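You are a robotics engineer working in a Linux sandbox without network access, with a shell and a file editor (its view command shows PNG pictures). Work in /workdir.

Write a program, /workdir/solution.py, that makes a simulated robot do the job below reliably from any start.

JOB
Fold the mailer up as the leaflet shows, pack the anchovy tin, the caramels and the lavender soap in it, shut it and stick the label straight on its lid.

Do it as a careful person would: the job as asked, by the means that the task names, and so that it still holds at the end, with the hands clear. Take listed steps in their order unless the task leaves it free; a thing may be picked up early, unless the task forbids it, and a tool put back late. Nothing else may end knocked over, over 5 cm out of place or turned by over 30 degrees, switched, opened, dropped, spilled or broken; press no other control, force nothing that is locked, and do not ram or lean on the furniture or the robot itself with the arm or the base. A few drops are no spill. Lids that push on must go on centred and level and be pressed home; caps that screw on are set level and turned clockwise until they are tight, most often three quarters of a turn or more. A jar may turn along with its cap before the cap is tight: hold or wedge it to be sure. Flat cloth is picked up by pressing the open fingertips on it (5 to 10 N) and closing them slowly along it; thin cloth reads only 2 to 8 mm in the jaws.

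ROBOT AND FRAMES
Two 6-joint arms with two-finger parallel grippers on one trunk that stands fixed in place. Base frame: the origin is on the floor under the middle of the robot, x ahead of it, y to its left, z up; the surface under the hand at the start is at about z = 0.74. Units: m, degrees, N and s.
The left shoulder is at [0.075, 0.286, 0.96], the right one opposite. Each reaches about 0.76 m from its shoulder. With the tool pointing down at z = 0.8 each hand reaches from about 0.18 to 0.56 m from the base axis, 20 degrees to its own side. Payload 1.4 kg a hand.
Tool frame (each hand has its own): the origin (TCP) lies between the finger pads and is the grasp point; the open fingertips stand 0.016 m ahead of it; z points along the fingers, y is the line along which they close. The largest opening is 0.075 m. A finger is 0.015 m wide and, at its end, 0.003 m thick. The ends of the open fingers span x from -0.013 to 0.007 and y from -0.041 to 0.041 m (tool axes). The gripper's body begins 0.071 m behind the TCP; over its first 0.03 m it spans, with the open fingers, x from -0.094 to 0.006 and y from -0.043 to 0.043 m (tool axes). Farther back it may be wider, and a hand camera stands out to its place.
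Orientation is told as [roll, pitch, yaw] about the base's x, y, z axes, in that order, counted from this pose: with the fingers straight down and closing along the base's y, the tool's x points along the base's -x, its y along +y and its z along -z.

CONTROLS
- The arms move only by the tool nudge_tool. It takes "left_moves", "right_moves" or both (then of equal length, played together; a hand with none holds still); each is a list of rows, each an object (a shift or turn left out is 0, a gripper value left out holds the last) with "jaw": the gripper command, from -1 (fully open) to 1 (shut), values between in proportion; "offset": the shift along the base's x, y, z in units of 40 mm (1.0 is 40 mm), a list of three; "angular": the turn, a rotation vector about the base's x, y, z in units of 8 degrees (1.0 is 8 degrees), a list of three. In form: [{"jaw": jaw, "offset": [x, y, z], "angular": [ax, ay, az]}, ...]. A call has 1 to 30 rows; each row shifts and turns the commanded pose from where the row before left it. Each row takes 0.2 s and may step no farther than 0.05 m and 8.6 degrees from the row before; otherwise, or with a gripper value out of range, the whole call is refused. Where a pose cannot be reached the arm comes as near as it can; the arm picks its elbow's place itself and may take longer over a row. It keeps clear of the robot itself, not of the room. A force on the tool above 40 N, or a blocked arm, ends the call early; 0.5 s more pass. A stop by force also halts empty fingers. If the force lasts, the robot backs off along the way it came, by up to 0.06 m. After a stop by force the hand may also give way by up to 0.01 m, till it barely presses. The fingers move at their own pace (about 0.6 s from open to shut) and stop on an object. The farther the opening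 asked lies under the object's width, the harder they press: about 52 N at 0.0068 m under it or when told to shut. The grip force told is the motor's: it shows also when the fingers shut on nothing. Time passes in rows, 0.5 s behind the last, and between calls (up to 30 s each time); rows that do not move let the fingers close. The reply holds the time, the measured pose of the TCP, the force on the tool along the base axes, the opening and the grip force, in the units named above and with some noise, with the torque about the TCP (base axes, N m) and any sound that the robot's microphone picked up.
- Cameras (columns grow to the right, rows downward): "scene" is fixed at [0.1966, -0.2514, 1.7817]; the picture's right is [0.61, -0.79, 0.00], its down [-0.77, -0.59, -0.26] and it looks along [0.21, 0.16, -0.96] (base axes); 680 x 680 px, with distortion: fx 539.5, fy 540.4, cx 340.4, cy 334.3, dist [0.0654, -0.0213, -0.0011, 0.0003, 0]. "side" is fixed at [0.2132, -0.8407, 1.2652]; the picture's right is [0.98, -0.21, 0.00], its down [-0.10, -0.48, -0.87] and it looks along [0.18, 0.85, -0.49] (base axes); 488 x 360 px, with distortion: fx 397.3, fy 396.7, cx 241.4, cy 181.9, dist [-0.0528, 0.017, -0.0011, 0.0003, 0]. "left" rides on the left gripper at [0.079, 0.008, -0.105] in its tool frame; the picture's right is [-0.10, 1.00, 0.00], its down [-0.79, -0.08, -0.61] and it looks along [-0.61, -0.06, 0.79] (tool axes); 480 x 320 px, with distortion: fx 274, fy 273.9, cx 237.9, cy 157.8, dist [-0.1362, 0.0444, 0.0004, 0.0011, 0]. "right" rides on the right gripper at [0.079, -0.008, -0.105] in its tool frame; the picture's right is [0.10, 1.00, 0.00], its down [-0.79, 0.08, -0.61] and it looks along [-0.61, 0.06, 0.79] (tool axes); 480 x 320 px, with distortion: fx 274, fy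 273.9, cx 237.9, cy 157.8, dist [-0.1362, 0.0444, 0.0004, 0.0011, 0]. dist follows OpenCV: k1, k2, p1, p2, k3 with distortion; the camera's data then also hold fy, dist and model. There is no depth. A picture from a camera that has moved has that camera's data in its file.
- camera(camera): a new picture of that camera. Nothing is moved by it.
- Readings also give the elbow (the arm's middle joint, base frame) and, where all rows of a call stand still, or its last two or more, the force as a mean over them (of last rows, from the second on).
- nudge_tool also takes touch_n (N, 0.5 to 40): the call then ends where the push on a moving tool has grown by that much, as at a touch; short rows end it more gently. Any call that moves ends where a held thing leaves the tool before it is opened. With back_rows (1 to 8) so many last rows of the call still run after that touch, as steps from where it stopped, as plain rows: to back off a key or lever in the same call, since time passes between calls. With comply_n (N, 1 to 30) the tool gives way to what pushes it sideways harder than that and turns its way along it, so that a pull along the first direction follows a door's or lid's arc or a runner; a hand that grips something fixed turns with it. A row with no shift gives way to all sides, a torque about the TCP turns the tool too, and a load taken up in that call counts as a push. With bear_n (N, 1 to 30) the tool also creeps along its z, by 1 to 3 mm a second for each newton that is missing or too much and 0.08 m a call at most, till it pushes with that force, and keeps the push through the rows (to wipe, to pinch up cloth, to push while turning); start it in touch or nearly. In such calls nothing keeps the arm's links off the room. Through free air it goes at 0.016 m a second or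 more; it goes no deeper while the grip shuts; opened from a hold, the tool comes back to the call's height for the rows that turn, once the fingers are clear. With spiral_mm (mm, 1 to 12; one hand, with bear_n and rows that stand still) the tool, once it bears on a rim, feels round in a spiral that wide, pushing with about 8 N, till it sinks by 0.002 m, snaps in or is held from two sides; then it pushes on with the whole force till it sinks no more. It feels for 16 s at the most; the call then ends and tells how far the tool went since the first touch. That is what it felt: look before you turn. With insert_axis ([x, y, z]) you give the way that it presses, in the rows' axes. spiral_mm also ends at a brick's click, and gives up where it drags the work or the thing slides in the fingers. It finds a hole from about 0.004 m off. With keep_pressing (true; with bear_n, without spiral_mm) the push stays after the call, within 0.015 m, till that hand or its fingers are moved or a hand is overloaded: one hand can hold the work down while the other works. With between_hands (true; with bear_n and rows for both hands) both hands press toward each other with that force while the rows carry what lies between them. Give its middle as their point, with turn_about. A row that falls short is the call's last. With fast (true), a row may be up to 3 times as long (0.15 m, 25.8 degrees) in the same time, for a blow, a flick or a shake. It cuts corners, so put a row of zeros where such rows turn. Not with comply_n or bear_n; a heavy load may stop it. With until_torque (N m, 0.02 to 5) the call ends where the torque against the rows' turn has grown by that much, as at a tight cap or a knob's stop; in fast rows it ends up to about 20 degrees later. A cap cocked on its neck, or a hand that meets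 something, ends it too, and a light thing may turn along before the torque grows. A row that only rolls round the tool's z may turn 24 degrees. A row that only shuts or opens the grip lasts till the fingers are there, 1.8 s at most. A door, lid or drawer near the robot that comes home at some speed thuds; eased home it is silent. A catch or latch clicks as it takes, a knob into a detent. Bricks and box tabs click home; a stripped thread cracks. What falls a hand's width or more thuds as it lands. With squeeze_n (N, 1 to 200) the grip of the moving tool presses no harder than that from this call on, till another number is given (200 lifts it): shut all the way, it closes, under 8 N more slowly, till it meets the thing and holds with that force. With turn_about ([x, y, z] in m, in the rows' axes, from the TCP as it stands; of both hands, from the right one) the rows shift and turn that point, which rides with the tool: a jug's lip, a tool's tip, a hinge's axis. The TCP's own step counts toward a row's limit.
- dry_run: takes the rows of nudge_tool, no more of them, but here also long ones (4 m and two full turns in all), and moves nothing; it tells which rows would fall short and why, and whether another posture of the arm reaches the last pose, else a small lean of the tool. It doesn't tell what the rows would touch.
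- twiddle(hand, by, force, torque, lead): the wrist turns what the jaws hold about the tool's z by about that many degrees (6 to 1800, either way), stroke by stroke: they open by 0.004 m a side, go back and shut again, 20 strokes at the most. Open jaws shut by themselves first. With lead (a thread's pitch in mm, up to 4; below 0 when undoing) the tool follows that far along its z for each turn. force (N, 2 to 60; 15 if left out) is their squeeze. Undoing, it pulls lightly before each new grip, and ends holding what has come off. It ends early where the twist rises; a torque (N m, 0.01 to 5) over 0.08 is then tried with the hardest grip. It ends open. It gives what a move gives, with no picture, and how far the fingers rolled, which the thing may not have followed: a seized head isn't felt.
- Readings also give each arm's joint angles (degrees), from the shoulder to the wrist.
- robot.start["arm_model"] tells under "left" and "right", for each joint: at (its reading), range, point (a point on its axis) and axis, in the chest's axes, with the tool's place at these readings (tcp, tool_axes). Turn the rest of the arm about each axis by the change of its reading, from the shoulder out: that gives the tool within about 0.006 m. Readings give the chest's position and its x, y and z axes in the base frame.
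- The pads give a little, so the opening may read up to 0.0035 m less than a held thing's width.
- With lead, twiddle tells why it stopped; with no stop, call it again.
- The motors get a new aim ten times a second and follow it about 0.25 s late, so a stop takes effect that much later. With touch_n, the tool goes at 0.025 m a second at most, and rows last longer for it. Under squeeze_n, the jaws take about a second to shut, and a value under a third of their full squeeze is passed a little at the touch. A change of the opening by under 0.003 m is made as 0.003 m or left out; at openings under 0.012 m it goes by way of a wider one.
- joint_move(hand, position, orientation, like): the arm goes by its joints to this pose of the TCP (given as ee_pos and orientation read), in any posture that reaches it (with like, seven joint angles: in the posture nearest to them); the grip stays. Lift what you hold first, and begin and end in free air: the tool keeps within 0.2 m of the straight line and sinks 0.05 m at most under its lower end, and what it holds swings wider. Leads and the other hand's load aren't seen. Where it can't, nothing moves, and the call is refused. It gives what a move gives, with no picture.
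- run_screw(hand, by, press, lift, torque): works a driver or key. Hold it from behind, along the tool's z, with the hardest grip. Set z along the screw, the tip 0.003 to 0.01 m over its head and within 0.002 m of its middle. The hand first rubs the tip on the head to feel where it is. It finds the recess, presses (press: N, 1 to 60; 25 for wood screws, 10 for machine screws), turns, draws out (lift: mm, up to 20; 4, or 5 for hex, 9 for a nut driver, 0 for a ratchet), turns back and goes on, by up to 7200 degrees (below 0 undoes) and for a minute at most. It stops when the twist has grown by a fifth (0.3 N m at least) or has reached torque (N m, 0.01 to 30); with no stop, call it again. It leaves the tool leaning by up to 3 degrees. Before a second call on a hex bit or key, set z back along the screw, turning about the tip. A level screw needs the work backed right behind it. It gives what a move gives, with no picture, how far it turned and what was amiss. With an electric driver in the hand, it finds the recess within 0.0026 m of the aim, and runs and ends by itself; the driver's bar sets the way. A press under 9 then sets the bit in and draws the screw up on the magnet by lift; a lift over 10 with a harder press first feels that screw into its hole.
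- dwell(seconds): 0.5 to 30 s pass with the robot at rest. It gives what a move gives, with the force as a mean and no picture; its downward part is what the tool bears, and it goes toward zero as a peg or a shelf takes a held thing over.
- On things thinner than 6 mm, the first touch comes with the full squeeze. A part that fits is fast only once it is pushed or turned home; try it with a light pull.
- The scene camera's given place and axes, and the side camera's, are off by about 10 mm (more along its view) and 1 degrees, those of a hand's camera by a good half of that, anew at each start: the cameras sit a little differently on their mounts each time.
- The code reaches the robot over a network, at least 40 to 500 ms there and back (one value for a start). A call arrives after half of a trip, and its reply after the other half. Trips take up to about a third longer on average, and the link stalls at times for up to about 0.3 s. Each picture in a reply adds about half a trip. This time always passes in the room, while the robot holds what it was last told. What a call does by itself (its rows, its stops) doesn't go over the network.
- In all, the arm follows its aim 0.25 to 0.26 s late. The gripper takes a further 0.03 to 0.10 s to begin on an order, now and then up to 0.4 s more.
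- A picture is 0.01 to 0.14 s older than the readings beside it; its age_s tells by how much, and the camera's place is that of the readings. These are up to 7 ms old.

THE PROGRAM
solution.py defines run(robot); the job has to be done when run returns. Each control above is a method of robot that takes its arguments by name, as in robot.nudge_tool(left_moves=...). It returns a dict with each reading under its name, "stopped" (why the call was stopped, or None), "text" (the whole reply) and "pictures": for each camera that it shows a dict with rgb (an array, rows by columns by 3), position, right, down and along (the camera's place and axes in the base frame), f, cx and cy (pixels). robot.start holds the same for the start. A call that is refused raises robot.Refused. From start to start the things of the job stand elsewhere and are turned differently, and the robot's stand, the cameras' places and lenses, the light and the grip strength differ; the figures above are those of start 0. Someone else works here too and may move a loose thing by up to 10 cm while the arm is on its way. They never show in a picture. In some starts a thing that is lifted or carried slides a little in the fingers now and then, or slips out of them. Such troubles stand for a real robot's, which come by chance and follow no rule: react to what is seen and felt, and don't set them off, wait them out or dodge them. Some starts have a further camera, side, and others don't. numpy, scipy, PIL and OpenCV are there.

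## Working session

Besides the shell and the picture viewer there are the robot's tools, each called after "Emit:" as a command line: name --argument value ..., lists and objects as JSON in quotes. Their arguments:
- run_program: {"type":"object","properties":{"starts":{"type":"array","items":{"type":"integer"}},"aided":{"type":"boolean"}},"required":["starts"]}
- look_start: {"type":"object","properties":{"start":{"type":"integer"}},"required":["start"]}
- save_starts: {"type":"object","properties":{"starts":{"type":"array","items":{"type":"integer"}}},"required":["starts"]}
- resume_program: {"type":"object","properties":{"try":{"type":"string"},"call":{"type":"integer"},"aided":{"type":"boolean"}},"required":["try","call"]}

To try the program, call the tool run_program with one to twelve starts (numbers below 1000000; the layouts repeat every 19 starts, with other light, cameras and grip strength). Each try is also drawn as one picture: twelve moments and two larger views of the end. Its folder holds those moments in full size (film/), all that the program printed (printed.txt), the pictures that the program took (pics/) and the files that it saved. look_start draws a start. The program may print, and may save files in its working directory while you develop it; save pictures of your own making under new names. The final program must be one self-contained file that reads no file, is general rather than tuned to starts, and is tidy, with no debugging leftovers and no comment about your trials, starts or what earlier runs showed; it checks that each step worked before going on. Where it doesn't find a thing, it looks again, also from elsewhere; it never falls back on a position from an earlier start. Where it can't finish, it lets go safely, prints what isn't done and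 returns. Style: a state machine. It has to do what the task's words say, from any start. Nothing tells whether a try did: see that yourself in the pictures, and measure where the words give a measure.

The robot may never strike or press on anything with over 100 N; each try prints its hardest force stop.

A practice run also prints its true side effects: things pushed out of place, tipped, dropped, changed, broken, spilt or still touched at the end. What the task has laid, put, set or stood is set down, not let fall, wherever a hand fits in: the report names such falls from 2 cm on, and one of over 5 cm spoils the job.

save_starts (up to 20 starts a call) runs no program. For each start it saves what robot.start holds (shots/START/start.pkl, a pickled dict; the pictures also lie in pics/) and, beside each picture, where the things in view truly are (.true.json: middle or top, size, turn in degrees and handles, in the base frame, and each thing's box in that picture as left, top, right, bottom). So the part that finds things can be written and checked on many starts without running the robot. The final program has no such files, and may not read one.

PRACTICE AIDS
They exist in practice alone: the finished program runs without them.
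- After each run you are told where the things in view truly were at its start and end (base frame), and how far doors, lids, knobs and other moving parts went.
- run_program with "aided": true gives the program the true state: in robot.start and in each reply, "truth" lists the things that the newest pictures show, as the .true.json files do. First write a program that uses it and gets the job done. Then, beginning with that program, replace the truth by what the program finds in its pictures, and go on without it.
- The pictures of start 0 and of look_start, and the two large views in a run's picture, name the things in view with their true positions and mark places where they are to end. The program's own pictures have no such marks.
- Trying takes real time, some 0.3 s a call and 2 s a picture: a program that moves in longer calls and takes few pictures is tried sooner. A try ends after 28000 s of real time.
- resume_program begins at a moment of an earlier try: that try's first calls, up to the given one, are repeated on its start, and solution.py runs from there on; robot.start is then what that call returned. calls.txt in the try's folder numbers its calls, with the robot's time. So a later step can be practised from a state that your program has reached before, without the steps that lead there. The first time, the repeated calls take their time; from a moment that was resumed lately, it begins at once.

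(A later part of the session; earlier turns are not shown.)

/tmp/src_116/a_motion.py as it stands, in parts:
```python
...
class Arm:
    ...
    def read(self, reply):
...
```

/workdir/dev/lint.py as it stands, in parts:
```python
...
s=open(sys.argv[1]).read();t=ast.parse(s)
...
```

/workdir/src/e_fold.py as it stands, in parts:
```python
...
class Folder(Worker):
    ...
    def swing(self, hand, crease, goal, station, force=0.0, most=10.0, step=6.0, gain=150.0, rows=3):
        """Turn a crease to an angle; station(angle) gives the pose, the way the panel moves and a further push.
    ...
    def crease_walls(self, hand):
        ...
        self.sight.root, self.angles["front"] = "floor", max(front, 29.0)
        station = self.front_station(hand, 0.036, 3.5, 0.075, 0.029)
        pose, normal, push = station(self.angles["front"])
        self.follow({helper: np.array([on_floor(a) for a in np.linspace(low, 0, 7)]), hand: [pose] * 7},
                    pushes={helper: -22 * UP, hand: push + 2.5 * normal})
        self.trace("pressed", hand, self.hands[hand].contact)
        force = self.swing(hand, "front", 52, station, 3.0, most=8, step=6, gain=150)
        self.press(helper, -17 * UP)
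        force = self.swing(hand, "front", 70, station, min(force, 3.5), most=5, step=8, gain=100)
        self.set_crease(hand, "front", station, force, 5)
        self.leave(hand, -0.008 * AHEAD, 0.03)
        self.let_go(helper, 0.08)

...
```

```bash
cd /workdir; sed -n 330,481p src/a_motion.py; grep -n "leash" src/*.py; grep -c "blocked" runs/116_*/calls.txt | tr '\n' ' '; sed -n '255,268p' runs/118_start327/calls.txt | cut -c1-250
```

```text
    carrying = False

    def __init__(self, robot):
        self.robot = robot
        self.arms = {h: Arm(h, robot.start) for h in HANDS}
        self.reply = robot.start
        self.heard = ""

    def __getitem__(self, hand):
        return self.arms[hand]

    def call(self, tool, **arguments):
        reply = getattr(self.robot, tool)(**arguments)
        self.heard += "".join(row for row in reply["text"].splitlines() if row.startswith("heard"))
        if "left_ee_pos" in reply:
            self.reply = reply
            for arm in self.arms.values():
                arm.read(reply)
        return reply

    def send(self, commands, jaws=None, free=False, **options):
        """Play lists of commands, one for each hand that moves; free says that they end in free air."""
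        count = max(len(c) for c in commands.values())
        commands = {h: [self[h].command] + c + c[-1:] * (count - len(c)) for h, c in commands.items()}
        jaws = {h: np.pad(np.atleast_1d(j), (0, count), "edge") for h, j in (jaws or {}).items() if j is not None}
        rows = []
        for k in range(count):
            steps = {h: gap(c[k + 1], c[k]) for h, c in commands.items()}
            parts = int(max(max(length(s[:3]) / 0.048, length(s[3:]) / 0.145) for s in steps.values())) + 1
            rows += [{h: (s / parts, {"jaw": float(jaws[h][k])} if h in jaws else {}) for h, s in steps.items()}] * parts
        for h in commands:
            self[h].before = self[h].q.copy()
        while rows:
            played = self.play(rows[:30], **options)
            if played is None:
                if max(length(gap(c[-1], self[h].command) * [1, 1, 1, 0.2, 0.2, 0.2]) for h, c in commands.items()) > 0.04:
                    raise Trouble("an arm fell short of its path")
                break
            rows = rows[played:]
        for h in commands:
            if free and not self[h].adrift:
                self[h].learn()

    def play(self, rows, **options):
        """Play rows, each a step and a jaw for the hands that move. Gives how many are done, or None if one fell short.

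        Card that springs from between the fingers stops the arms, and so does a push that takes too long a lead;
        they then take up their commands again.
        """
        reply = self.call("nudge_tool", **{h + "_moves": [{"offset": (row[h][0][:3] / 0.04).tolist(), **row[h][1],
                                                           "angular": (np.degrees(row[h][0][3:]) / 8).tolist()} for row in rows]
                                           for h in rows[0]}, **options)
        stop = reply["stopped"]
        short = re.search(r"(\w+) hand out of reach.*?row (\d+).*?short by ([\d.]+) m", reply["text"])
        last = re.search(r"row (\d+)", stop or "")
        played = int(last[1] if last else short[2] if short else len(rows))
        for h in rows[0]:
            for k, row in enumerate(rows[:played], 1):
                lost = float(short[3]) if short and short[1] == h and k == played else 0.0
                self[h].command = moved(self[h].command, row[h][0] * max(0.0, 1 - lost / (length(row[h][0][:3]) + 1e-9)))
        for h, arm in self.arms.items():
            arm.adrift |= bool(stop or short and h in rows[0])
        strained = [arm for h, arm in self.arms.items() if f"({h} hand): the arm was blocked" in (stop or "")
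                    and played == len(rows) < 30 and length(arm.push) > 4 and arm.leash > 0.06]
        if stop and not strained and (self.carrying or "left the tool" not in stop):
            self.halt(stop)
        if stop:
            for arm in strained:
                arm.leash -= 0.007
                arm.command = arm.order()
            commands = {h: [arm.command] * 2 for h, arm in self.arms.items()}
            for arm in self.arms.values():
                arm.command = arm.read_pose.copy()
            self.send(commands)
        return None if short and not stop else played

    def halt(self, stop):
        """The robot has stopped, and its commands now stand where the arms are."""
        for arm in self.arms.values():
            arm.restart()
            arm.adrift = True
        raise (Overload if "passed its limit" in stop else Trouble)(stop)

    def wait(self, seconds):
        stop = self.call("dwell", seconds=seconds)["stopped"]
        if stop:
            self.halt(stop)

    def ease(self, hand):
        """Take the lead out of the command: the hand stays where it is, and pushes no more."""
        arm, command = self[hand], self[hand].command
        arm.restart()
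        arm.command = command
        self.send({hand: line(command, arm.order(), 0.015) + [arm.order()] * 2})

    def anchor(self, hand):
        """In free air: make sure that the command stands where it is thought to."""
        arm = self[hand]
        angles = Rotation.from_matrix(arm.command[:3, :3] @ DOWN).as_euler("xyz", degrees=True)
        try:
            self.call("joint_move", hand=hand, position=arm.command[:3, 3].tolist(), orientation=angles.tolist(),
                      like=self.reply[hand + "_joint angles"])
            arm.adrift = False
        except self.robot.Refused:
            arm.adrift = True

    def follow(self, paths, jaws=None, rest=0, pushes=None, **options):
        commands = {h: self[h].plan(path, (pushes or {}).get(h)) for h, path in paths.items()}
        self.send({h: c + c[-1:] * rest for h, c in commands.items()}, jaws, **options)

    def go(self, hand, *poses, step=0.03, jaw=None, rest=0, push=None, **options):
        """Straight lines through the poses, slowly over the last stretch."""
        path = [self[hand].goal]
        for T in poses:
            path += line(path[-1], T, step)
        path[-1:] = line(path[-2], path[-1], 0.0101)
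        self.follow({hand: path[1:]}, {hand: jaw}, rest, {hand: push}, **options)

    def press(self, hand, push, rows=3):
        """Stay, and push with this force."""
        self.follow({hand: [self[hand].goal] * rows}, pushes={hand: push})

    def seat(self, hand):
        """Take the pose in which a hand has come to rest on something as its goal, so that it presses only as asked."""
        arm = self[hand]
        arm.goal, arm.goal_q = arm.pose, arm.solve(arm.pose)

    def settle(self, hand, within=0.0012, tries=3):
        """In free air: correct the command till the tip is where it should be."""
        arm = self[hand]
        for _ in range(tries):
            miss = arm.miss()
            if np.linalg.norm(miss[:3]) < within and np.linalg.norm(miss[3:]) < 0.015:
                break
            self.send({hand: [arm.correct()] * 2}, free=True)

    def limber(self):
        """Rock all joints a little, to learn their friction."""
        middle = {h: np.clip(arm.goal_q, arm.limits[:, 0] + 0.12, arm.limits[:, 1] - 0.12) for h, arm in self.arms.items()}
        for sign in (1, -1, 1, -1):
            paths = {}
            for h, arm in self.arms.items():
                end = middle[h] + sign * np.radians([2, 2, -2, 2, 2, 2])
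                paths[h] = [arm.true_pose(arm.errors, q, arm.weight(q), 0) for q in np.linspace(arm.goal_q, end, 5)[1:]]
            self.follow(paths, rest=1, free=True)

    def grip(self, hand, jaw, **options):
        self.send({hand: [self[hand].command] * 2}, {hand: jaw}, **options)

    def picture(self, camera):
        return self.call("camera", camera=camera)["pictures"][camera]
src/a_motion.py:149:    leash = 0.078  # a tool that ends a call much farther than this from its command, unless it pushes hard, counts as blocked
src/a_motion.py:284:            allowed &= length(trails + (T - self.goal)[:3, 3]) < self.leash + 0.004 * max(0.0, push - 8)
src/a_motion.py:394:                    and played == len(rows) < 30 and length(arm.push) > 4 and arm.leash > 0.06]
src/a_motion.py:399:                arm.leash -= 0.007
runs/116_start316/calls.txt:0 runs/116_start317/calls.txt:0 runs/116_start318/calls.txt:0 runs/116_start319/calls.txt:0 runs/116_start320/calls.txt:0 runs/116_start321/calls.txt:0 runs/116_start322/calls.txt:0 runs/116_start323/calls.txt:0 runs/116_start324/calls.txt:0 runs/116_start325/calls.txt:0 runs/116_start326/calls.txt:0 runs/116_start327/calls.txt:0 255 420.0 s nudge_tool
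256 421.4 s nudge_tool
257 422.9 s nudge_tool
258 424.7 s nudge_tool
259 426.1 s nudge_tool
260 427.5 s nudge_tool
261 430.1 s nudge_tool
262 433.1 s nudge_tool
263 434.5 s nudge_tool
264 435.7 s nudge_tool
265 435.9 s camera
266 436.4 s camera
267 436.7 s camera
268 442.1 s nudge_tool
```

```bash
cd /workdir/dev; PYTHONPATH=. python - <<'E'
import re
p='/workdir/src/a_motion.py'; s=open(p).read()
assert s.count("arm.leash > 0.06]")==1
open(p,'w').write(s.replace("arm.leash > 0.06]","arm.leash > 0.05]"))
p='/workdir/src/e_fold.py'; s=open(p).read()
old='force = self.swing(hand, "front", 70, station, min(force, 3.5), most=5, step=8, gain=100)'
assert s.count(old)==1
open(p,'w').write(s.replace(old,old.replace("70","76")))
E
python build.py; python lint.py ../solution.py; python smoke.py; cp ../solution.py /tmp/sol_119.py; rm -rf /tmp/src_119; cp -r ../src /tmp/src_119; wc -l ../solution.py; grep -n -E "trace|truth|open\(|pickle" ../solution.py | head
```

```text
2747 lines, longest 158
unused function run
unused local follow rest
unused local approach height
unused local stick_label tilt
undefined set()
crease the front and back walls [-2, -2]; raise the back wall [51, 33]; stand the back wall up [56, 32]; stand the front wall up [32, 27]; fold the right front ear in [34]; fold the left front ear in [31]; fold the right back ear in [33]; fold the left back ear in [39]; raise the right side [34]; roll the right side in [17, 17]; raise the left side [62]; roll the left side in [42, 42]; pack the anchovy tin [60]; pack the caramels [60]; pack the lavender soap [62]; draw the goods off the walls [62]; fold the right wing in [44]; fold the left wing in [54]; crease the tuck flap [28]; shut the lid [15]; stick the label on [23]; 
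2747 ../solution.py
89:    angle = np.arctan2(sine, (np.trace(R) - 1) / 2)
```

Emit:
run_program --starts '[342,343,344,345,346,347,348,349,350,351,352,353]'

```text
start 342: the program ran to its end; ended at 2085 s after 1246 calls; force stops 0; side effects: none; picture: runs/119_start342/film.png
truly, at the start (base frame, m): mailer middle [0.416, -0.055, 0.741], turned -89.0 degrees; anchovy tin middle [0.647, 0.217, 0.749], turned 6.0 degrees; mailer inside top [0.42, -0.055, 0.743], turned -89.0 degrees; caramels middle [0.363, 0.35, 0.749], turned -70.0 degrees; lavender soap middle [0.34, -0.371, 0.749], turned -23.0 degrees; label middle [0.469, -0.357, 0.815], turned -68.0 degrees; mailer right front ear middle [0.329, -0.178, 0.741], turned to -0.0 degrees (shut 90.0, open 0.0); mailer right wall top middle [0.419, -0.22, 0.741], turned to 0.0 degrees (shut 90.0, open 0.0); mailer right outer wall middle [0.418, -0.185, 0.741], turned to -0.0 degrees (shut 90.0, open 0.0); mailer right inner wall middle [0.42, -0.254, 0.741], turned to 0.0 degrees (shut 90.0, open 0.0); mailer left front ear middle [0.324, 0.064, 0.741], turned to -0.0 degrees (shut 90.0, open 0.0); mailer left wall top middle [0.413, 0.11, 0.741], turned to 0.0 degrees (shut 90.0, open 0.0); mailer left inner wall middle [0.412, 0.144, 0.741], turned to 0.0 degrees (shut 90.0, open 0.0); mailer left outer wall middle [0.413, 0.075, 0.741], turned to -0.0 degrees (shut 90.0, open 0.0); mailer front wall middle [0.326, -0.057, 0.741], turned to 0.0 degrees (shut 90.0, open 0.0); label feeder middle [0.503, -0.344, 0.777], turned -68.0 degrees
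truly, at the end (base frame, m): mailer middle [0.386, -0.021, 0.741], turned -92.0 degrees; label middle [0.389, -0.037, 0.804], turned -89.0 degrees; mailer right wall top middle [0.383, -0.116, 0.804], turned to 92.8 degrees (shut 90.0, open 0.0); mailer left wall top middle [0.389, 0.074, 0.804], turned to 93.3 degrees (shut 90.0, open 0.0); mailer right outer wall middle [0.383, -0.12, 0.773], turned to 89.6 degrees (shut 90.0, open 0.0); mailer left outer wall middle [0.389, 0.077, 0.773], turned to 89.6 degrees (shut 90.0, open 0.0); mailer right inner wall middle [0.384, -0.113, 0.773], turned to 86.5 degrees (shut 90.0, open 0.0); mailer left lid wing middle [0.39, 0.066, 0.779], turned to 89.5 degrees (shut 90.0, open 0.0); mailer left inner wall middle [0.389, 0.07, 0.773], turned to 86.0 degrees (shut 90.0, open 0.0); mailer right lid wing middle [0.384, -0.107, 0.779], turned to 93.3 degrees (shut 90.0, open 0.0); label feeder middle [0.503, -0.344, 0.777], turned -68.0 degrees; mailer lid middle [0.387, -0.021, 0.802], turned to 91.1 degrees (shut 90.0, open 0.0); mailer front wall middle [0.327, -0.019, 0.773], turned to 89.2 degrees (shut 90.0, open 0.0); mailer tuck flap middle [0.33, -0.02, 0.772], turned to 88.5 degrees (shut 90.0, open 0.0); mailer back wall middle [0.445, -0.023, 0.773], turned to 91.2 degrees (shut 90.0, open 0.0)
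truly, parts that move: mailer right front ear turns from 90 (shut) to 0 (open) degrees: -0 at the start, -27.9 to 141.1 on the way, 89.5 at the end; mailer right wall top turns from 90 (shut) to 0 (open) degrees: 0 at the start, -1.1 to 97.8 on the way, 92.8 at the end; mailer right outer wall turns from 90 (shut) to 0 (open) degrees: -0 at the start, -0 to 90.4 on the way, 89.6 at the end; mailer right inner wall turns from 90 (shut) to 0 (open) degrees: 0 at the start, 0 to 109.8 on the way, 86.5 at the end; mailer left front ear turns from 90 (shut) to 0 (open) degrees: -0 at the start, -27.9 to 144.4 on the way, 89.5 at the end; mailer left wall top turns from 90 (shut) to 0 (open) degrees: 0 at the start, -0.1 to 99.8 on the way, 93.3 at the end; mailer left inner wall turns from 90 (shut) to 0 (open) degrees: 0 at the start, 0 to 107.7 on the way, 86 at the end; mailer left outer wall turns from 90 (shut) to 0 (open) degrees: -0 at the start, -0 to 90.4 on the way, 89.6 at the end
269 s: crease the front and back walls
402 s: raise the back wall
469 s: stand the back wall up
541 s: stand the front wall up
619 s: fold the right front ear in
692 s: fold the left front ear in
766 s: fold the right back ear in
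839 s: fold the left back ear in
913 s: fold the left back ear in
1000 s: raise the right side
1083 s: roll the right side in
1225 s: raise the left side
1310 s: roll the left side in
1397 s: pack the anchovy tin
1444 s: pack the caramels
1496 s: pack the lavender soap
1542 s: draw the goods off the walls
1542 s: fold the right wing in
1630 s: fold the right wing in
1706 s: fold the left wing in
1829 s: crease the tuck flap
1894 s: shut the lid
1961 s: stick the label on
The mailer is folded, packed, shut and labelled.

start 343: the program ran to its end; ended at 3525 s after 2099 calls; force stops 0; side effects: none; picture: runs/119_start343/film.png
truly, at the start (base frame, m): mailer middle [0.272, 0.178, 0.741], turned -104.0 degrees; anchovy tin middle [0.459, 0.404, 0.749], turned -3.0 degrees; mailer inside top [0.275, 0.177, 0.743], turned -104.0 degrees; caramels middle [0.498, 0.548, 0.749], turned -111.0 degrees; lavender soap middle [0.343, -0.112, 0.749], turned -152.0 degrees; label middle [0.464, -0.121, 0.815], turned -120.0 degrees; mailer right wall top middle [0.232, 0.018, 0.741], turned to 0.0 degrees (shut 90.0, open 0.0); mailer right outer wall middle [0.24, 0.052, 0.741], turned to -0.0 degrees (shut 90.0, open 0.0); mailer right inner wall middle [0.223, -0.015, 0.741], turned to 0.0 degrees (shut 90.0, open 0.0); mailer right back ear middle [0.329, 0.039, 0.741], turned to 0.0 degrees (shut 90.0, open 0.0); mailer right front ear middle [0.156, 0.082, 0.741], turned to -0.0 degrees (shut 90.0, open 0.0); mailer right lid wing middle [0.42, 0.028, 0.741], turned to 0.0 degrees (shut 90.0, open 0.0); mailer back wall middle [0.36, 0.156, 0.741], turned to -0.0 degrees (shut 90.0, open 0.0); mailer front wall middle [0.184, 0.2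, 0.741], turned to 0.0 degrees (shut 90.0, open 0.0); mailer lid middle [0.446, 0.135, 0.741], turned to -0.0 degrees (shut 90.0, open 0.0); label feeder middle [0.496, -0.139, 0.777], turned -120.0 degrees
truly, at the end (base frame, m): mailer middle [0.389, 0.049, 0.741], turned -100.0 degrees; label middle [0.389, 0.027, 0.804], turned -101.0 degrees; mailer right wall top middle [0.373, -0.045, 0.804], turned to 92.8 degrees (shut 90.0, open 0.0); mailer left wall top middle [0.406, 0.143, 0.804], turned to 93.2 degrees (shut 90.0, open 0.0); mailer right outer wall middle [0.372, -0.048, 0.773], turned to 89.6 degrees (shut 90.0, open 0.0); mailer right inner wall middle [0.373, -0.041, 0.773], turned to 86.6 degrees (shut 90.0, open 0.0); mailer right lid wing middle [0.375, -0.036, 0.779], turned to 91.5 degrees (shut 90.0, open 0.0); mailer left outer wall middle [0.406, 0.146, 0.773], turned to 89.6 degrees (shut 90.0, open 0.0); mailer left inner wall middle [0.405, 0.139, 0.773], turned to 86.1 degrees (shut 90.0, open 0.0); mailer left lid wing middle [0.405, 0.133, 0.779], turned to 92.9 degrees (shut 90.0, open 0.0); label feeder middle [0.496, -0.139, 0.777], turned -120.0 degrees; mailer front wall middle [0.331, 0.059, 0.773], turned to 89.3 degrees (shut 90.0, open 0.0); mailer tuck flap middle [0.334, 0.059, 0.772], turned to 88.4 degrees (shut 90.0, open 0.0); mailer lid middle [0.39, 0.049, 0.802], turned to 91.2 degrees (shut 90.0, open 0.0); mailer back wall middle [0.447, 0.039, 0.773], turned to 91.1 degrees (shut 90.0, open 0.0); leaflet middle [0.742, 0.198, 0.873], turned -80.0 degrees
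truly, parts that move: mailer right wall top turns from 90 (shut) to 0 (open) degrees: 0 at the start, -0.1 to 97.8 on the way, 92.8 at the end; mailer right outer wall turns from 90 (shut) to 0 (open) degrees: -0 at the start, -0 to 90.8 on the way, 89.6 at the end; mailer right inner wall turns from 90 (shut) to 0 (open) degrees: 0 at the start, 0 to 110.6 on the way, 86.6 at the end; mailer right back ear turns from 90 (shut) to 0 (open) degrees: 0 at the start, -24.4 to 138.9 on the way, 89.5 at the end; mailer right front ear turns from 90 (shut) to 0 (open) degrees: -0 at the start, -21.2 to 156.3 on the way, 89.5 at the end; mailer right lid wing turns from 90 (shut) to 0 (open) degrees: 0 at the start, 0 to 153.9 on the way, 91.5 at the end; mailer back wall turns from 90 (shut) to 0 (open) degrees: -0 at the start, -0 to 99.9 on the way, 91.1 at the end; mailer front wall turns from 90 (shut) to 0 (open) degrees: 0 at the start, -0.3 to 144 on the way, 89.3 at the end
368 s: crease the front and back walls
594 s: raise the back wall
663 s: stand the back wall up
743 s: stand the front wall up
829 s: fold the right front ear in
980 s: fold the left front ear in
1377 s: fold the right back ear in
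1642 s: fold the right front ear in
1705 s: fold the left back ear in
1876 s: raise the right side
2028 s: roll the right side in
2174 s: raise the left side
2393 s: roll the left side in
While working (roll the left side in): the right hand can't reach [0.368 0.098 0.834]
2513 s: roll the left side in
2598 s: pack the anchovy tin
2646 s: pack the caramels
2698 s: pack the lavender soap
2764 s: draw the goods off the walls
2764 s: fold the right wing in
2918 s: fold the left wing in
3112 s: crease the tuck flap
3179 s: shut the lid
3394 s: stick the label on
The mailer is folded, packed, shut and labelled.

start 344: the program ran to its end; ended at 2080 s after 1237 calls; force stops 0; side effects: none; picture: runs/119_start344/film.png
truly, at the start (base frame, m): mailer middle [0.342, 0.137, 0.741], turned -54.0 degrees; anchovy tin middle [0.639, 0.304, 0.749], turned -92.0 degrees; mailer inside top [0.345, 0.139, 0.743], turned -54.0 degrees; caramels middle [0.457, 0.469, 0.749], turned -97.0 degrees; lavender soap middle [0.386, -0.253, 0.749], turned -18.0 degrees; label middle [0.551, -0.223, 0.815], turned -113.0 degrees; mailer right front ear middle [0.341, -0.014, 0.741], turned to -0.0 degrees (shut 90.0, open 0.0); mailer front wall middle [0.269, 0.084, 0.741], turned to 0.0 degrees (shut 90.0, open 0.0); mailer right outer wall middle [0.418, 0.031, 0.741], turned to -0.0 degrees (shut 90.0, open 0.0); mailer right wall top middle [0.438, 0.003, 0.741], turned to 0.0 degrees (shut 90.0, open 0.0); mailer left outer wall middle [0.266, 0.242, 0.741], turned to -0.0 degrees (shut 90.0, open 0.0); mailer left back ear middle [0.343, 0.287, 0.741], turned to 0.0 degrees (shut 90.0, open 0.0); mailer left wall top middle [0.245, 0.271, 0.741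], turned to 0.0 degrees (shut 90.0, open 0.0); mailer right inner wall middle [0.458, -0.025, 0.741], turned to 0.0 degrees (shut 90.0, open 0.0); mailer left inner wall middle [0.225, 0.298, 0.741], turned to 0.0 degrees (shut 90.0, open 0.0); mailer left front ear middle [0.199, 0.183, 0.741], turned to -0.0 degrees (shut 90.0, open 0.0)
truly, at the end (base frame, m): label middle [0.386, -0.008, 0.804], turned -95.0 degrees; mailer right wall top middle [0.38, -0.081, 0.804], turned to 92.5 degrees (shut 90.0, open 0.0); mailer left wall top middle [0.395, 0.108, 0.804], turned to 93.1 degrees (shut 90.0, open 0.0); mailer right outer wall middle [0.38, -0.085, 0.773], turned to 89.6 degrees (shut 90.0, open 0.0); mailer left outer wall middle [0.395, 0.112, 0.773], turned to 89.6 degrees (shut 90.0, open 0.0); mailer right inner wall middle [0.38, -0.078, 0.773], turned to 86.9 degrees (shut 90.0, open 0.0); mailer right lid wing middle [0.381, -0.072, 0.779], turned to 92.5 degrees (shut 90.0, open 0.0); mailer left inner wall middle [0.395, 0.105, 0.773], turned to 86.2 degrees (shut 90.0, open 0.0); mailer left lid wing middle [0.395, 0.1, 0.779], turned to 91.7 degrees (shut 90.0, open 0.0); mailer lid middle [0.388, 0.014, 0.802], turned to 91.1 degrees (shut 90.0, open 0.0); mailer front wall middle [0.328, 0.018, 0.773], turned to 89.2 degrees (shut 90.0, open 0.0); mailer tuck flap middle [0.331, 0.018, 0.772], turned to 88.5 degrees (shut 90.0, open 0.0); label feeder middle [0.585, -0.237, 0.777], turned -113.0 degrees; mailer back wall middle [0.446, 0.009, 0.773], turned to 91.2 degrees (shut 90.0, open 0.0)
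truly, parts that move: mailer right front ear turns from 90 (shut) to 0 (open) degrees: -0 at the start, -32 to 140.1 on the way, 89.5 at the end; mailer front wall turns from 90 (shut) to 0 (open) degrees: 0 at the start, 0 to 148 on the way, 89.2 at the end; mailer right outer wall turns from 90 (shut) to 0 (open) degrees: -0 at the start, -0 to 90.4 on the way, 89.6 at the end; mailer right wall top turns from 90 (shut) to 0 (open) degrees: 0 at the start, -0.1 to 97.7 on the way, 92.5 at the end; mailer left outer wall turns from 90 (shut) to 0 (open) degrees: -0 at the start, -0 to 90.4 on the way, 89.6 at the end; mailer left back ear turns from 90 (shut) to 0 (open) degrees: 0 at the start, -27.8 to 139.7 on the way, 89.7 at the end; mailer left wall top turns from 90 (shut) to 0 (open) degrees: 0 at the start, -0.1 to 98.2 on the way, 93.1 at the end; mailer right inner wall turns from 90 (shut) to 0 (open) degrees: 0 at the start, 0 to 109.7 on the way, 86.9 at the end
259 s: crease the front and back walls
389 s: raise the back wall
454 s: stand the back wall up
529 s: stand the front wall up
608 s: fold the right front ear in
682 s: fold the left front ear in
While arranging (fold the right back ear in): the lavender soap has moved
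916 s: fold the right back ear in
986 s: fold the left back ear in
1124 s: raise the right side
1205 s: roll the right side in
1347 s: raise the left side
1430 s: roll the left side in
1516 s: pack the anchovy tin
1565 s: pack the caramels
1616 s: pack the lavender soap
1662 s: draw the goods off the walls
1662 s: fold the right wing in
1752 s: fold the left wing in
1828 s: crease the tuck flap
1893 s: shut the lid
1961 s: stick the label on
The mailer is folded, packed, shut and labelled.

start 345: the program ran to its end; ended at 2413 s after 1654 calls; force stops 1, the hardest at 40 N; side effects: none; picture: runs/119_start345/film.png
truly, at the start (base frame, m): mailer middle [0.393, -0.038, 0.741], turned 59.0 degrees; anchovy tin middle [0.454, 0.213, 0.749], turned 57.0 degrees; mailer inside top [0.389, -0.035, 0.743], turned 59.0 degrees; caramels middle [0.236, 0.249, 0.749], turned 161.0 degrees; lavender soap middle [0.434, -0.362, 0.749], turned -96.0 degrees; label middle [0.518, -0.377, 0.815], turned -102.0 degrees; mailer left front ear middle [0.407, -0.187, 0.741], turned to -0.0 degrees (shut 90.0, open 0.0); mailer right back ear middle [0.379, 0.112, 0.741], turned to 0.0 degrees (shut 90.0, open 0.0); mailer right lid wing middle [0.295, 0.15, 0.741], turned to 0.0 degrees (shut 90.0, open 0.0); mailer left wall top middle [0.308, -0.179, 0.741], turned to 0.0 degrees (shut 90.0, open 0.0); mailer left outer wall middle [0.326, -0.149, 0.741], turned to -0.0 degrees (shut 90.0, open 0.0); mailer left inner wall middle [0.29, -0.208, 0.741], turned to 0.0 degrees (shut 90.0, open 0.0); mailer back wall middle [0.315, 0.009, 0.741], turned to -0.0 degrees (shut 90.0, open 0.0); mailer lid middle [0.239, 0.055, 0.741], turned to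 -0.0 degrees (shut 90.0, open 0.0); mailer right outer wall middle [0.46, 0.074, 0.741], turned to -0.0 degrees (shut 90.0, open 0.0); mailer right wall top middle [0.478, 0.104, 0.741], turned to 0.0 degrees (shut 90.0, open 0.0)
truly, at the end (base frame, m): mailer middle [0.47, 0.012, 0.741], turned -69.0 degrees; anchovy tin middle [0.445, 0.07, 0.752], turned 17.0 degrees; caramels middle [0.459, 0.003, 0.752], turned -162.0 degrees; lavender soap middle [0.482, -0.057, 0.752], turned 20.0 degrees; label middle [0.518, -0.377, 0.815], turned -102.0 degrees; mailer left wall top middle [0.436, 0.101, 0.804], turned to 92.8 degrees (shut 90.0, open 0.0); mailer left lid wing middle [0.436, 0.092, 0.818], turned to 90.3 degrees (shut 90.0, open 0.0); mailer right lid wing middle [0.497, -0.069, 0.818], turned to 93.0 degrees (shut 90.0, open 0.0); mailer right wall top middle [0.504, -0.077, 0.804], turned to 93.4 degrees (shut 90.0, open 0.0); mailer right front ear middle [0.474, -0.088, 0.771], turned to 89.5 degrees (shut 90.0, open 0.0); mailer left outer wall middle [0.435, 0.104, 0.773], turned to 89.6 degrees (shut 90.0, open 0.0); mailer left inner wall middle [0.437, 0.098, 0.773], turned to 86.5 degrees (shut 90.0, open 0.0); mailer right outer wall middle [0.505, -0.08, 0.773], turned to 89.6 degrees (shut 90.0, open 0.0); mailer tuck flap middle [0.411, -0.01, 0.858], turned to 56.6 degrees (shut 90.0, open 0.0); mailer right inner wall middle [0.503, -0.073, 0.773], turned to 85.9 degrees (shut 90.0, open 0.0); label feeder middle [0.554, -0.385, 0.777], turned -102.0 degrees
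truly, parts that move: mailer left front ear turns from 90 (shut) to 0 (open) degrees: -0 at the start, -28.9 to 142.2 on the way, 89.5 at the end; mailer right back ear turns from 90 (shut) to 0 (open) degrees: 0 at the start, -32.6 to 138.1 on the way, 89.5 at the end; mailer right lid wing turns from 90 (shut) to 0 (open) degrees: 0 at the start, 0 to 157.5 on the way, 93 at the end; mailer left wall top turns from 90 (shut) to 0 (open) degrees: 0 at the start, -0.2 to 99.1 on the way, 92.8 at the end; mailer left outer wall turns from 90 (shut) to 0 (open) degrees: -0 at the start, -0 to 90.4 on the way, 89.6 at the end; mailer left inner wall turns from 90 (shut) to 0 (open) degrees: 0 at the start, 0 to 107.5 on the way, 86.5 at the end; mailer back wall turns from 90 (shut) to 0 (open) degrees: -0 at the start, -0 to 100.8 on the way, 91.2 at the end; mailer lid turns from 90 (shut) to 0 (open) degrees: -0 at the start, -11.8 to 87.5 on the way, 54.8 at the end
377 s: crease the front and back walls
While working (crease the front and back walls): stopped in row 4 (left hand): the force on the tool passed its limit at 40 N (the readings are from after the stop); the commanded pose is now the measured one
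558 s: crease the front and back walls
742 s: raise the back wall
798 s: stand the back wall up
865 s: stand the front wall up
936 s: fold the right front ear in
1004 s: fold the left front ear in
1122 s: fold the right back ear in
1186 s: fold the left back ear in
1252 s: raise the right side
1330 s: roll the right side in
1461 s: raise the left side
1538 s: roll the left side in
1614 s: pack the anchovy tin
1665 s: pack the caramels
1705 s: pack the lavender soap
1763 s: draw the goods off the walls
1763 s: fold the right wing in
1838 s: fold the left wing in
1908 s: crease the tuck flap
1970 s: shut the lid
While working (shut the lid): the tuck flap hasn't gone in
2024 s: shut the lid
While arranging (shut the lid): the mailer has moved
2168 s: shut the lid
While working (shut the lid): the tuck flap hasn't gone in
2235 s: shut the lid
While working (shut the lid): the tuck flap hasn't gone in
2308 s: shut the lid
While working (shut the lid): the right hand has no room at [0.394 0.004 0.915]
While arranging (shut the lid): the mailer has moved
While arranging (shut the lid): the right hand can't reach [ 0.432 -0.064  0.836]
2350 s: shut the lid
While working (shut the lid): the tuck flap hasn't gone in
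Not done: shut the lid; stick the label on

start 346: the program ran to its end; ended at 2580 s after 1533 calls; force stops 0; side effects: none; picture: runs/119_start346/film.png
truly, at the start (base frame, m): mailer middle [0.262, 0.04, 0.741], turned -99.0 degrees; anchovy tin middle [0.199, 0.459, 0.749], turned -31.0 degrees; mailer inside top [0.266, 0.039, 0.743], turned -99.0 degrees; caramels middle [0.388, 0.367, 0.749], turned 9.0 degrees; lavender soap middle [0.271, -0.293, 0.749], turned 42.0 degrees; label middle [0.389, -0.264, 0.815], turned -83.0 degrees; mailer right back ear middle [0.33, -0.094, 0.741], turned to 0.0 degrees (shut 90.0, open 0.0); mailer left wall top middle [0.289, 0.203, 0.741], turned to 0.0 degrees (shut 90.0, open 0.0); mailer left inner wall middle [0.294, 0.236, 0.741], turned to 0.0 degrees (shut 90.0, open 0.0); mailer left outer wall middle [0.283, 0.168, 0.741], turned to -0.0 degrees (shut 90.0, open 0.0); mailer left back ear middle [0.37, 0.145, 0.741], turned to 0.0 degrees (shut 90.0, open 0.0); mailer right outer wall middle [0.241, -0.088, 0.741], turned to -0.0 degrees (shut 90.0, open 0.0); mailer right wall top middle [0.235, -0.123, 0.741], turned to 0.0 degrees (shut 90.0, open 0.0); mailer right lid wing middle [0.422, -0.098, 0.741], turned to 0.0 degrees (shut 90.0, open 0.0); mailer back wall middle [0.352, 0.025, 0.741], turned to -0.0 degrees (shut 90.0, open 0.0); mailer right inner wall middle [0.23, -0.157, 0.741], turned to 0.0 degrees (shut 90.0, open 0.0)
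truly, at the end (base frame, m): label middle [0.389, -0.017, 0.804], turned -87.0 degrees; label feeder middle [0.426, -0.259, 0.777], turned -83.0 degrees; mailer left wall top middle [0.389, 0.093, 0.804], turned to 93.8 degrees (shut 90.0, open 0.0); mailer right wall top middle [0.389, -0.098, 0.804], turned to 93.6 degrees (shut 90.0, open 0.0); mailer left outer wall middle [0.388, 0.096, 0.773], turned to 89.6 degrees (shut 90.0, open 0.0); mailer right outer wall middle [0.389, -0.101, 0.773], turned to 89.6 degrees (shut 90.0, open 0.0); mailer left lid wing middle [0.389, 0.085, 0.779], turned to 89.6 degrees (shut 90.0, open 0.0); mailer left inner wall middle [0.389, 0.089, 0.773], turned to 85.6 degrees (shut 90.0, open 0.0); mailer right lid wing middle [0.39, -0.09, 0.779], turned to 89.0 degrees (shut 90.0, open 0.0); mailer right inner wall middle [0.389, -0.094, 0.773], turned to 85.7 degrees (shut 90.0, open 0.0); mailer lid middle [0.389, -0.003, 0.802], turned to 91.2 degrees (shut 90.0, open 0.0); mailer front wall middle [0.329, -0.003, 0.773], turned to 89.3 degrees (shut 90.0, open 0.0); mailer back wall middle [0.447, -0.002, 0.773], turned to 91.1 degrees (shut 90.0, open 0.0)
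truly, parts that move: mailer right back ear turns from 90 (shut) to 0 (open) degrees: 0 at the start, -28.7 to 138.6 on the way, 89.5 at the end; mailer left wall top turns from 90 (shut) to 0 (open) degrees: 0 at the start, -0.1 to 98.2 on the way, 93.8 at the end; mailer left inner wall turns from 90 (shut) to 0 (open) degrees: 0 at the start, 0 to 106.6 on the way, 85.6 at the end; mailer left outer wall turns from 90 (shut) to 0 (open) degrees: -0 at the start, -0 to 90.4 on the way, 89.6 at the end; mailer left back ear turns from 90 (shut) to 0 (open) degrees: 0 at the start, -28.7 to 137.6 on the way, 90 at the end; mailer right outer wall turns from 90 (shut) to 0 (open) degrees: -0 at the start, -0 to 90.4 on the way, 89.6 at the end; mailer right wall top turns from 90 (shut) to 0 (open) degrees: 0 at the start, -0.1 to 97.7 on the way, 93.6 at the end; mailer right lid wing turns from 90 (shut) to 0 (open) degrees: 0 at the start, 0 to 148.5 on the way, 89 at the end
334 s: crease the front and back walls
While working (crease the front and back walls): stopped in row 3 (right hand): the arm was blocked (hand on something outside); the commanded pose is now the measured one
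548 s: crease the front and back walls
655 s: raise the back wall
854 s: stand the back wall up
926 s: stand the front wall up
1003 s: stand the front wall up
1071 s: fold the right front ear in
1145 s: fold the left front ear in
1274 s: fold the right back ear in
1399 s: fold the left back ear in
1469 s: raise the right side
1571 s: roll the right side in
1713 s: raise the left side
1852 s: roll the left side in
1932 s: pack the anchovy tin
2002 s: pack the caramels
2046 s: pack the lavender soap
2123 s: draw the goods off the walls
2123 s: fold the right wing in
2212 s: fold the left wing in
2286 s: crease the tuck flap
2398 s: shut the lid
2460 s: stick the label on
The mailer is folded, packed, shut and labelled.

start 347: the program ran to its end; ended at 2134 s after 1270 calls; force stops 0; side effects: none; picture: runs/119_start347/film.png
truly, at the start (base frame, m): mailer middle [0.387, -0.059, 0.741], turned -102.0 degrees; anchovy tin middle [0.393, 0.273, 0.749], turned -74.0 degrees; mailer inside top [0.391, -0.06, 0.743], turned -102.0 degrees; caramels middle [0.613, 0.199, 0.749], turned 107.0 degrees; lavender soap middle [0.326, -0.37, 0.749], turned 77.0 degrees; label middle [0.448, -0.416, 0.815], turned -95.0 degrees; mailer right inner wall middle [0.345, -0.254, 0.741], turned to 0.0 degrees (shut 90.0, open 0.0); mailer right wall top middle [0.352, -0.22, 0.741], turned to 0.0 degrees (shut 90.0, open 0.0); mailer right outer wall middle [0.359, -0.186, 0.741], turned to -0.0 degrees (shut 90.0, open 0.0); mailer right front ear middle [0.274, -0.159, 0.741], turned to -0.0 degrees (shut 90.0, open 0.0); mailer right back ear middle [0.448, -0.197, 0.741], turned to 0.0 degrees (shut 90.0, open 0.0); mailer left front ear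 middle [0.326, 0.078, 0.741], turned to -0.0 degrees (shut 90.0, open 0.0); mailer front wall middle [0.299, -0.04, 0.741], turned to 0.0 degrees (shut 90.0, open 0.0); mailer left outer wall middle [0.415, 0.068, 0.741], turned to -0.0 degrees (shut 90.0, open 0.0); mailer left wall top middle [0.422, 0.102, 0.741], turned to 0.0 degrees (shut 90.0, open 0.0); mailer left inner wall middle [0.429, 0.135, 0.741], turned to 0.0 degrees (shut 90.0, open 0.0)
truly, at the end (base frame, m): label middle [0.39, -0.022, 0.804], turned -92.0 degrees; mailer left wall top middle [0.395, 0.094, 0.804], turned to 93.7 degrees (shut 90.0, open 0.0); mailer right wall top middle [0.389, -0.096, 0.804], turned to 93.5 degrees (shut 90.0, open 0.0); mailer left outer wall middle [0.395, 0.097, 0.773], turned to 89.6 degrees (shut 90.0, open 0.0); mailer right outer wall middle [0.389, -0.1, 0.773], turned to 89.6 degrees (shut 90.0, open 0.0); mailer left inner wall middle [0.395, 0.09, 0.773], turned to 85.6 degrees (shut 90.0, open 0.0); mailer left lid wing middle [0.395, 0.085, 0.779], turned to 91.2 degrees (shut 90.0, open 0.0); mailer right inner wall middle [0.389, -0.093, 0.773], turned to 85.8 degrees (shut 90.0, open 0.0); mailer right lid wing middle [0.39, -0.087, 0.779], turned to 93.3 degrees (shut 90.0, open 0.0); label feeder middle [0.484, -0.419, 0.777], turned -95.0 degrees; mailer lid middle [0.392, -0.001, 0.802], turned to 91.2 degrees (shut 90.0, open 0.0); mailer front wall middle [0.333, 0.0, 0.773], turned to 89.2 degrees (shut 90.0, open 0.0); mailer tuck flap middle [0.336, 0.0, 0.772], turned to 88.4 degrees (shut 90.0, open 0.0); mailer back wall middle [0.45, -0.003, 0.773], turned to 91.1 degrees (shut 90.0, open 0.0)
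truly, parts that move: mailer right inner wall turns from 90 (shut) to 0 (open) degrees: 0 at the start, 0 to 107.7 on the way, 85.8 at the end; mailer right wall top turns from 90 (shut) to 0 (open) degrees: 0 at the start, 0 to 99.6 on the way, 93.5 at the end; mailer right outer wall turns from 90 (shut) to 0 (open) degrees: -0 at the start, -0 to 90.4 on the way, 89.6 at the end; mailer right front ear turns from 90 (shut) to 0 (open) degrees: -0 at the start, -69.5 to 138.9 on the way, 89.5 at the end; mailer right back ear turns from 90 (shut) to 0 (open) degrees: 0 at the start, -36.3 to 139.9 on the way, 89.5 at the end; mailer left front ear turns from 90 (shut) to 0 (open) degrees: -0 at the start, -69.5 to 139.9 on the way, 89.5 at the end; mailer front wall turns from 90 (shut) to 0 (open) degrees: 0 at the start, 0 to 158.3 on the way, 89.2 at the end; mailer left outer wall turns from 90 (shut) to 0 (open) degrees: -0 at the start, -0 to 90.4 on the way, 89.6 at the end
282 s: crease the front and back walls
428 s: raise the back wall
494 s: stand the back wall up
642 s: stand the front wall up
715 s: stand the back wall up
784 s: stand the front wall up
858 s: fold the right front ear in
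935 s: fold the left front ear in
1012 s: fold the right back ear in
1087 s: fold the left back ear in
1162 s: raise the right side
1247 s: roll the right side in
1389 s: raise the left side
1475 s: roll the left side in
1560 s: pack the anchovy tin
1613 s: pack the caramels
1667 s: pack the lavender soap
1710 s: draw the goods off the walls
1710 s: fold the right wing in
1798 s: fold the left wing in
1876 s: crease the tuck flap
1944 s: shut the lid
2012 s: stick the label on
The mailer is folded, packed, shut and labelled.

start 348: the program ran to its end; ended at 2175 s after 1215 calls; force stops 0; side effects: none; picture: runs/119_start348/film.png
truly, at the start (base frame, m): mailer middle [0.464, 0.114, 0.741], turned -84.0 degrees; anchovy tin middle [0.453, 0.552, 0.749], turned -162.0 degrees; mailer inside top [0.468, 0.114, 0.743], turned -84.0 degrees; caramels middle [0.615, 0.441, 0.749], turned 95.0 degrees; lavender soap middle [0.48, -0.251, 0.749], turned 53.0 degrees; label middle [0.619, -0.147, 0.815], turned -84.0 degrees; mailer left front ear middle [0.363, 0.225, 0.741], turned to -0.0 degrees (shut 90.0, open 0.0); mailer left inner wall middle [0.444, 0.312, 0.741], turned to 0.0 degrees (shut 90.0, open 0.0); mailer left wall top middle [0.447, 0.278, 0.741], turned to 0.0 degrees (shut 90.0, open 0.0); mailer left outer wall middle [0.451, 0.243, 0.741], turned to -0.0 degrees (shut 90.0, open 0.0); mailer front wall middle [0.374, 0.105, 0.741], turned to 0.0 degrees (shut 90.0, open 0.0); mailer left back ear middle [0.54, 0.243, 0.741], turned to 0.0 degrees (shut 90.0, open 0.0); mailer back wall middle [0.554, 0.123, 0.741], turned to -0.0 degrees (shut 90.0, open 0.0); mailer left lid wing middle [0.632, 0.241, 0.741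], turned to 0.0 degrees (shut 90.0, open 0.0); mailer right front ear middle [0.387, -0.016, 0.741], turned to -0.0 degrees (shut 90.0, open 0.0); mailer right outer wall middle [0.477, -0.016, 0.741], turned to -0.0 degrees (shut 90.0, open 0.0)
truly, at the end (base frame, m): label middle [0.367, -0.043, 0.804], turned -98.0 degrees; mailer right wall top middle [0.355, -0.111, 0.804], turned to 92.8 degrees (shut 90.0, open 0.0); mailer left wall top middle [0.385, 0.077, 0.804], turned to 93.2 degrees (shut 90.0, open 0.0); mailer right outer wall middle [0.354, -0.114, 0.773], turned to 89.6 degrees (shut 90.0, open 0.0); mailer left outer wall middle [0.385, 0.081, 0.773], turned to 89.6 degrees (shut 90.0, open 0.0); mailer right lid wing middle [0.357, -0.103, 0.779], turned to 89.0 degrees (shut 90.0, open 0.0); mailer right inner wall middle [0.355, -0.107, 0.773], turned to 86.5 degrees (shut 90.0, open 0.0); mailer left lid wing middle [0.384, 0.069, 0.779], turned to 89.6 degrees (shut 90.0, open 0.0); mailer left inner wall middle [0.384, 0.074, 0.773], turned to 86.1 degrees (shut 90.0, open 0.0); mailer front wall middle [0.311, -0.007, 0.773], turned to 89.3 degrees (shut 90.0, open 0.0); mailer tuck flap middle [0.314, -0.008, 0.772], turned to 88.4 degrees (shut 90.0, open 0.0); mailer lid middle [0.37, -0.017, 0.802], turned to 91.2 degrees (shut 90.0, open 0.0); mailer back wall middle [0.427, -0.026, 0.773], turned to 91.1 degrees (shut 90.0, open 0.0); label feeder middle [0.656, -0.144, 0.777], turned -84.0 degrees
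truly, parts that move: mailer left front ear turns from 90 (shut) to 0 (open) degrees: -0 at the start, -29.3 to 142.4 on the way, 89.5 at the end; mailer left inner wall turns from 90 (shut) to 0 (open) degrees: 0 at the start, 0 to 107.7 on the way, 86.1 at the end; mailer left wall top turns from 90 (shut) to 0 (open) degrees: 0 at the start, -0.9 to 98.2 on the way, 93.2 at the end; mailer left outer wall turns from 90 (shut) to 0 (open) degrees: -0 at the start, -0 to 90.4 on the way, 89.6 at the end; mailer front wall turns from 90 (shut) to 0 (open) degrees: 0 at the start, 0 to 147.4 on the way, 89.3 at the end; mailer left back ear turns from 90 (shut) to 0 (open) degrees: 0 at the start, -27.8 to 135.1 on the way, 90 at the end; mailer back wall turns from 90 (shut) to 0 (open) degrees: -0 at the start, -0 to 100.2 on the way, 91.1 at the end; mailer left lid wing turns from 90 (shut) to 0 (open) degrees: 0 at the start, -6.8 to 150.6 on the way, 89.6 at the end
168 s: crease the front and back walls
308 s: raise the back wall
539 s: stand the back wall up
616 s: stand the front wall up
699 s: fold the right front ear in
779 s: fold the left front ear in
902 s: fold the right back ear in
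1036 s: fold the left back ear in
1110 s: raise the right side
1201 s: roll the right side in
1356 s: raise the left side
1447 s: roll the left side in
1536 s: pack the anchovy tin
1590 s: pack the caramels
1674 s: pack the lavender soap
1727 s: draw the goods off the walls
1727 s: fold the right wing in
1823 s: fold the left wing in
1906 s: crease the tuck flap
1978 s: shut the lid
2045 s: stick the label on
The mailer is folded, packed, shut and labelled.

start 349: the program ran to its end; ended at 2360 s after 1546 calls; force stops 0; side effects: none; picture: runs/119_start349/film.png
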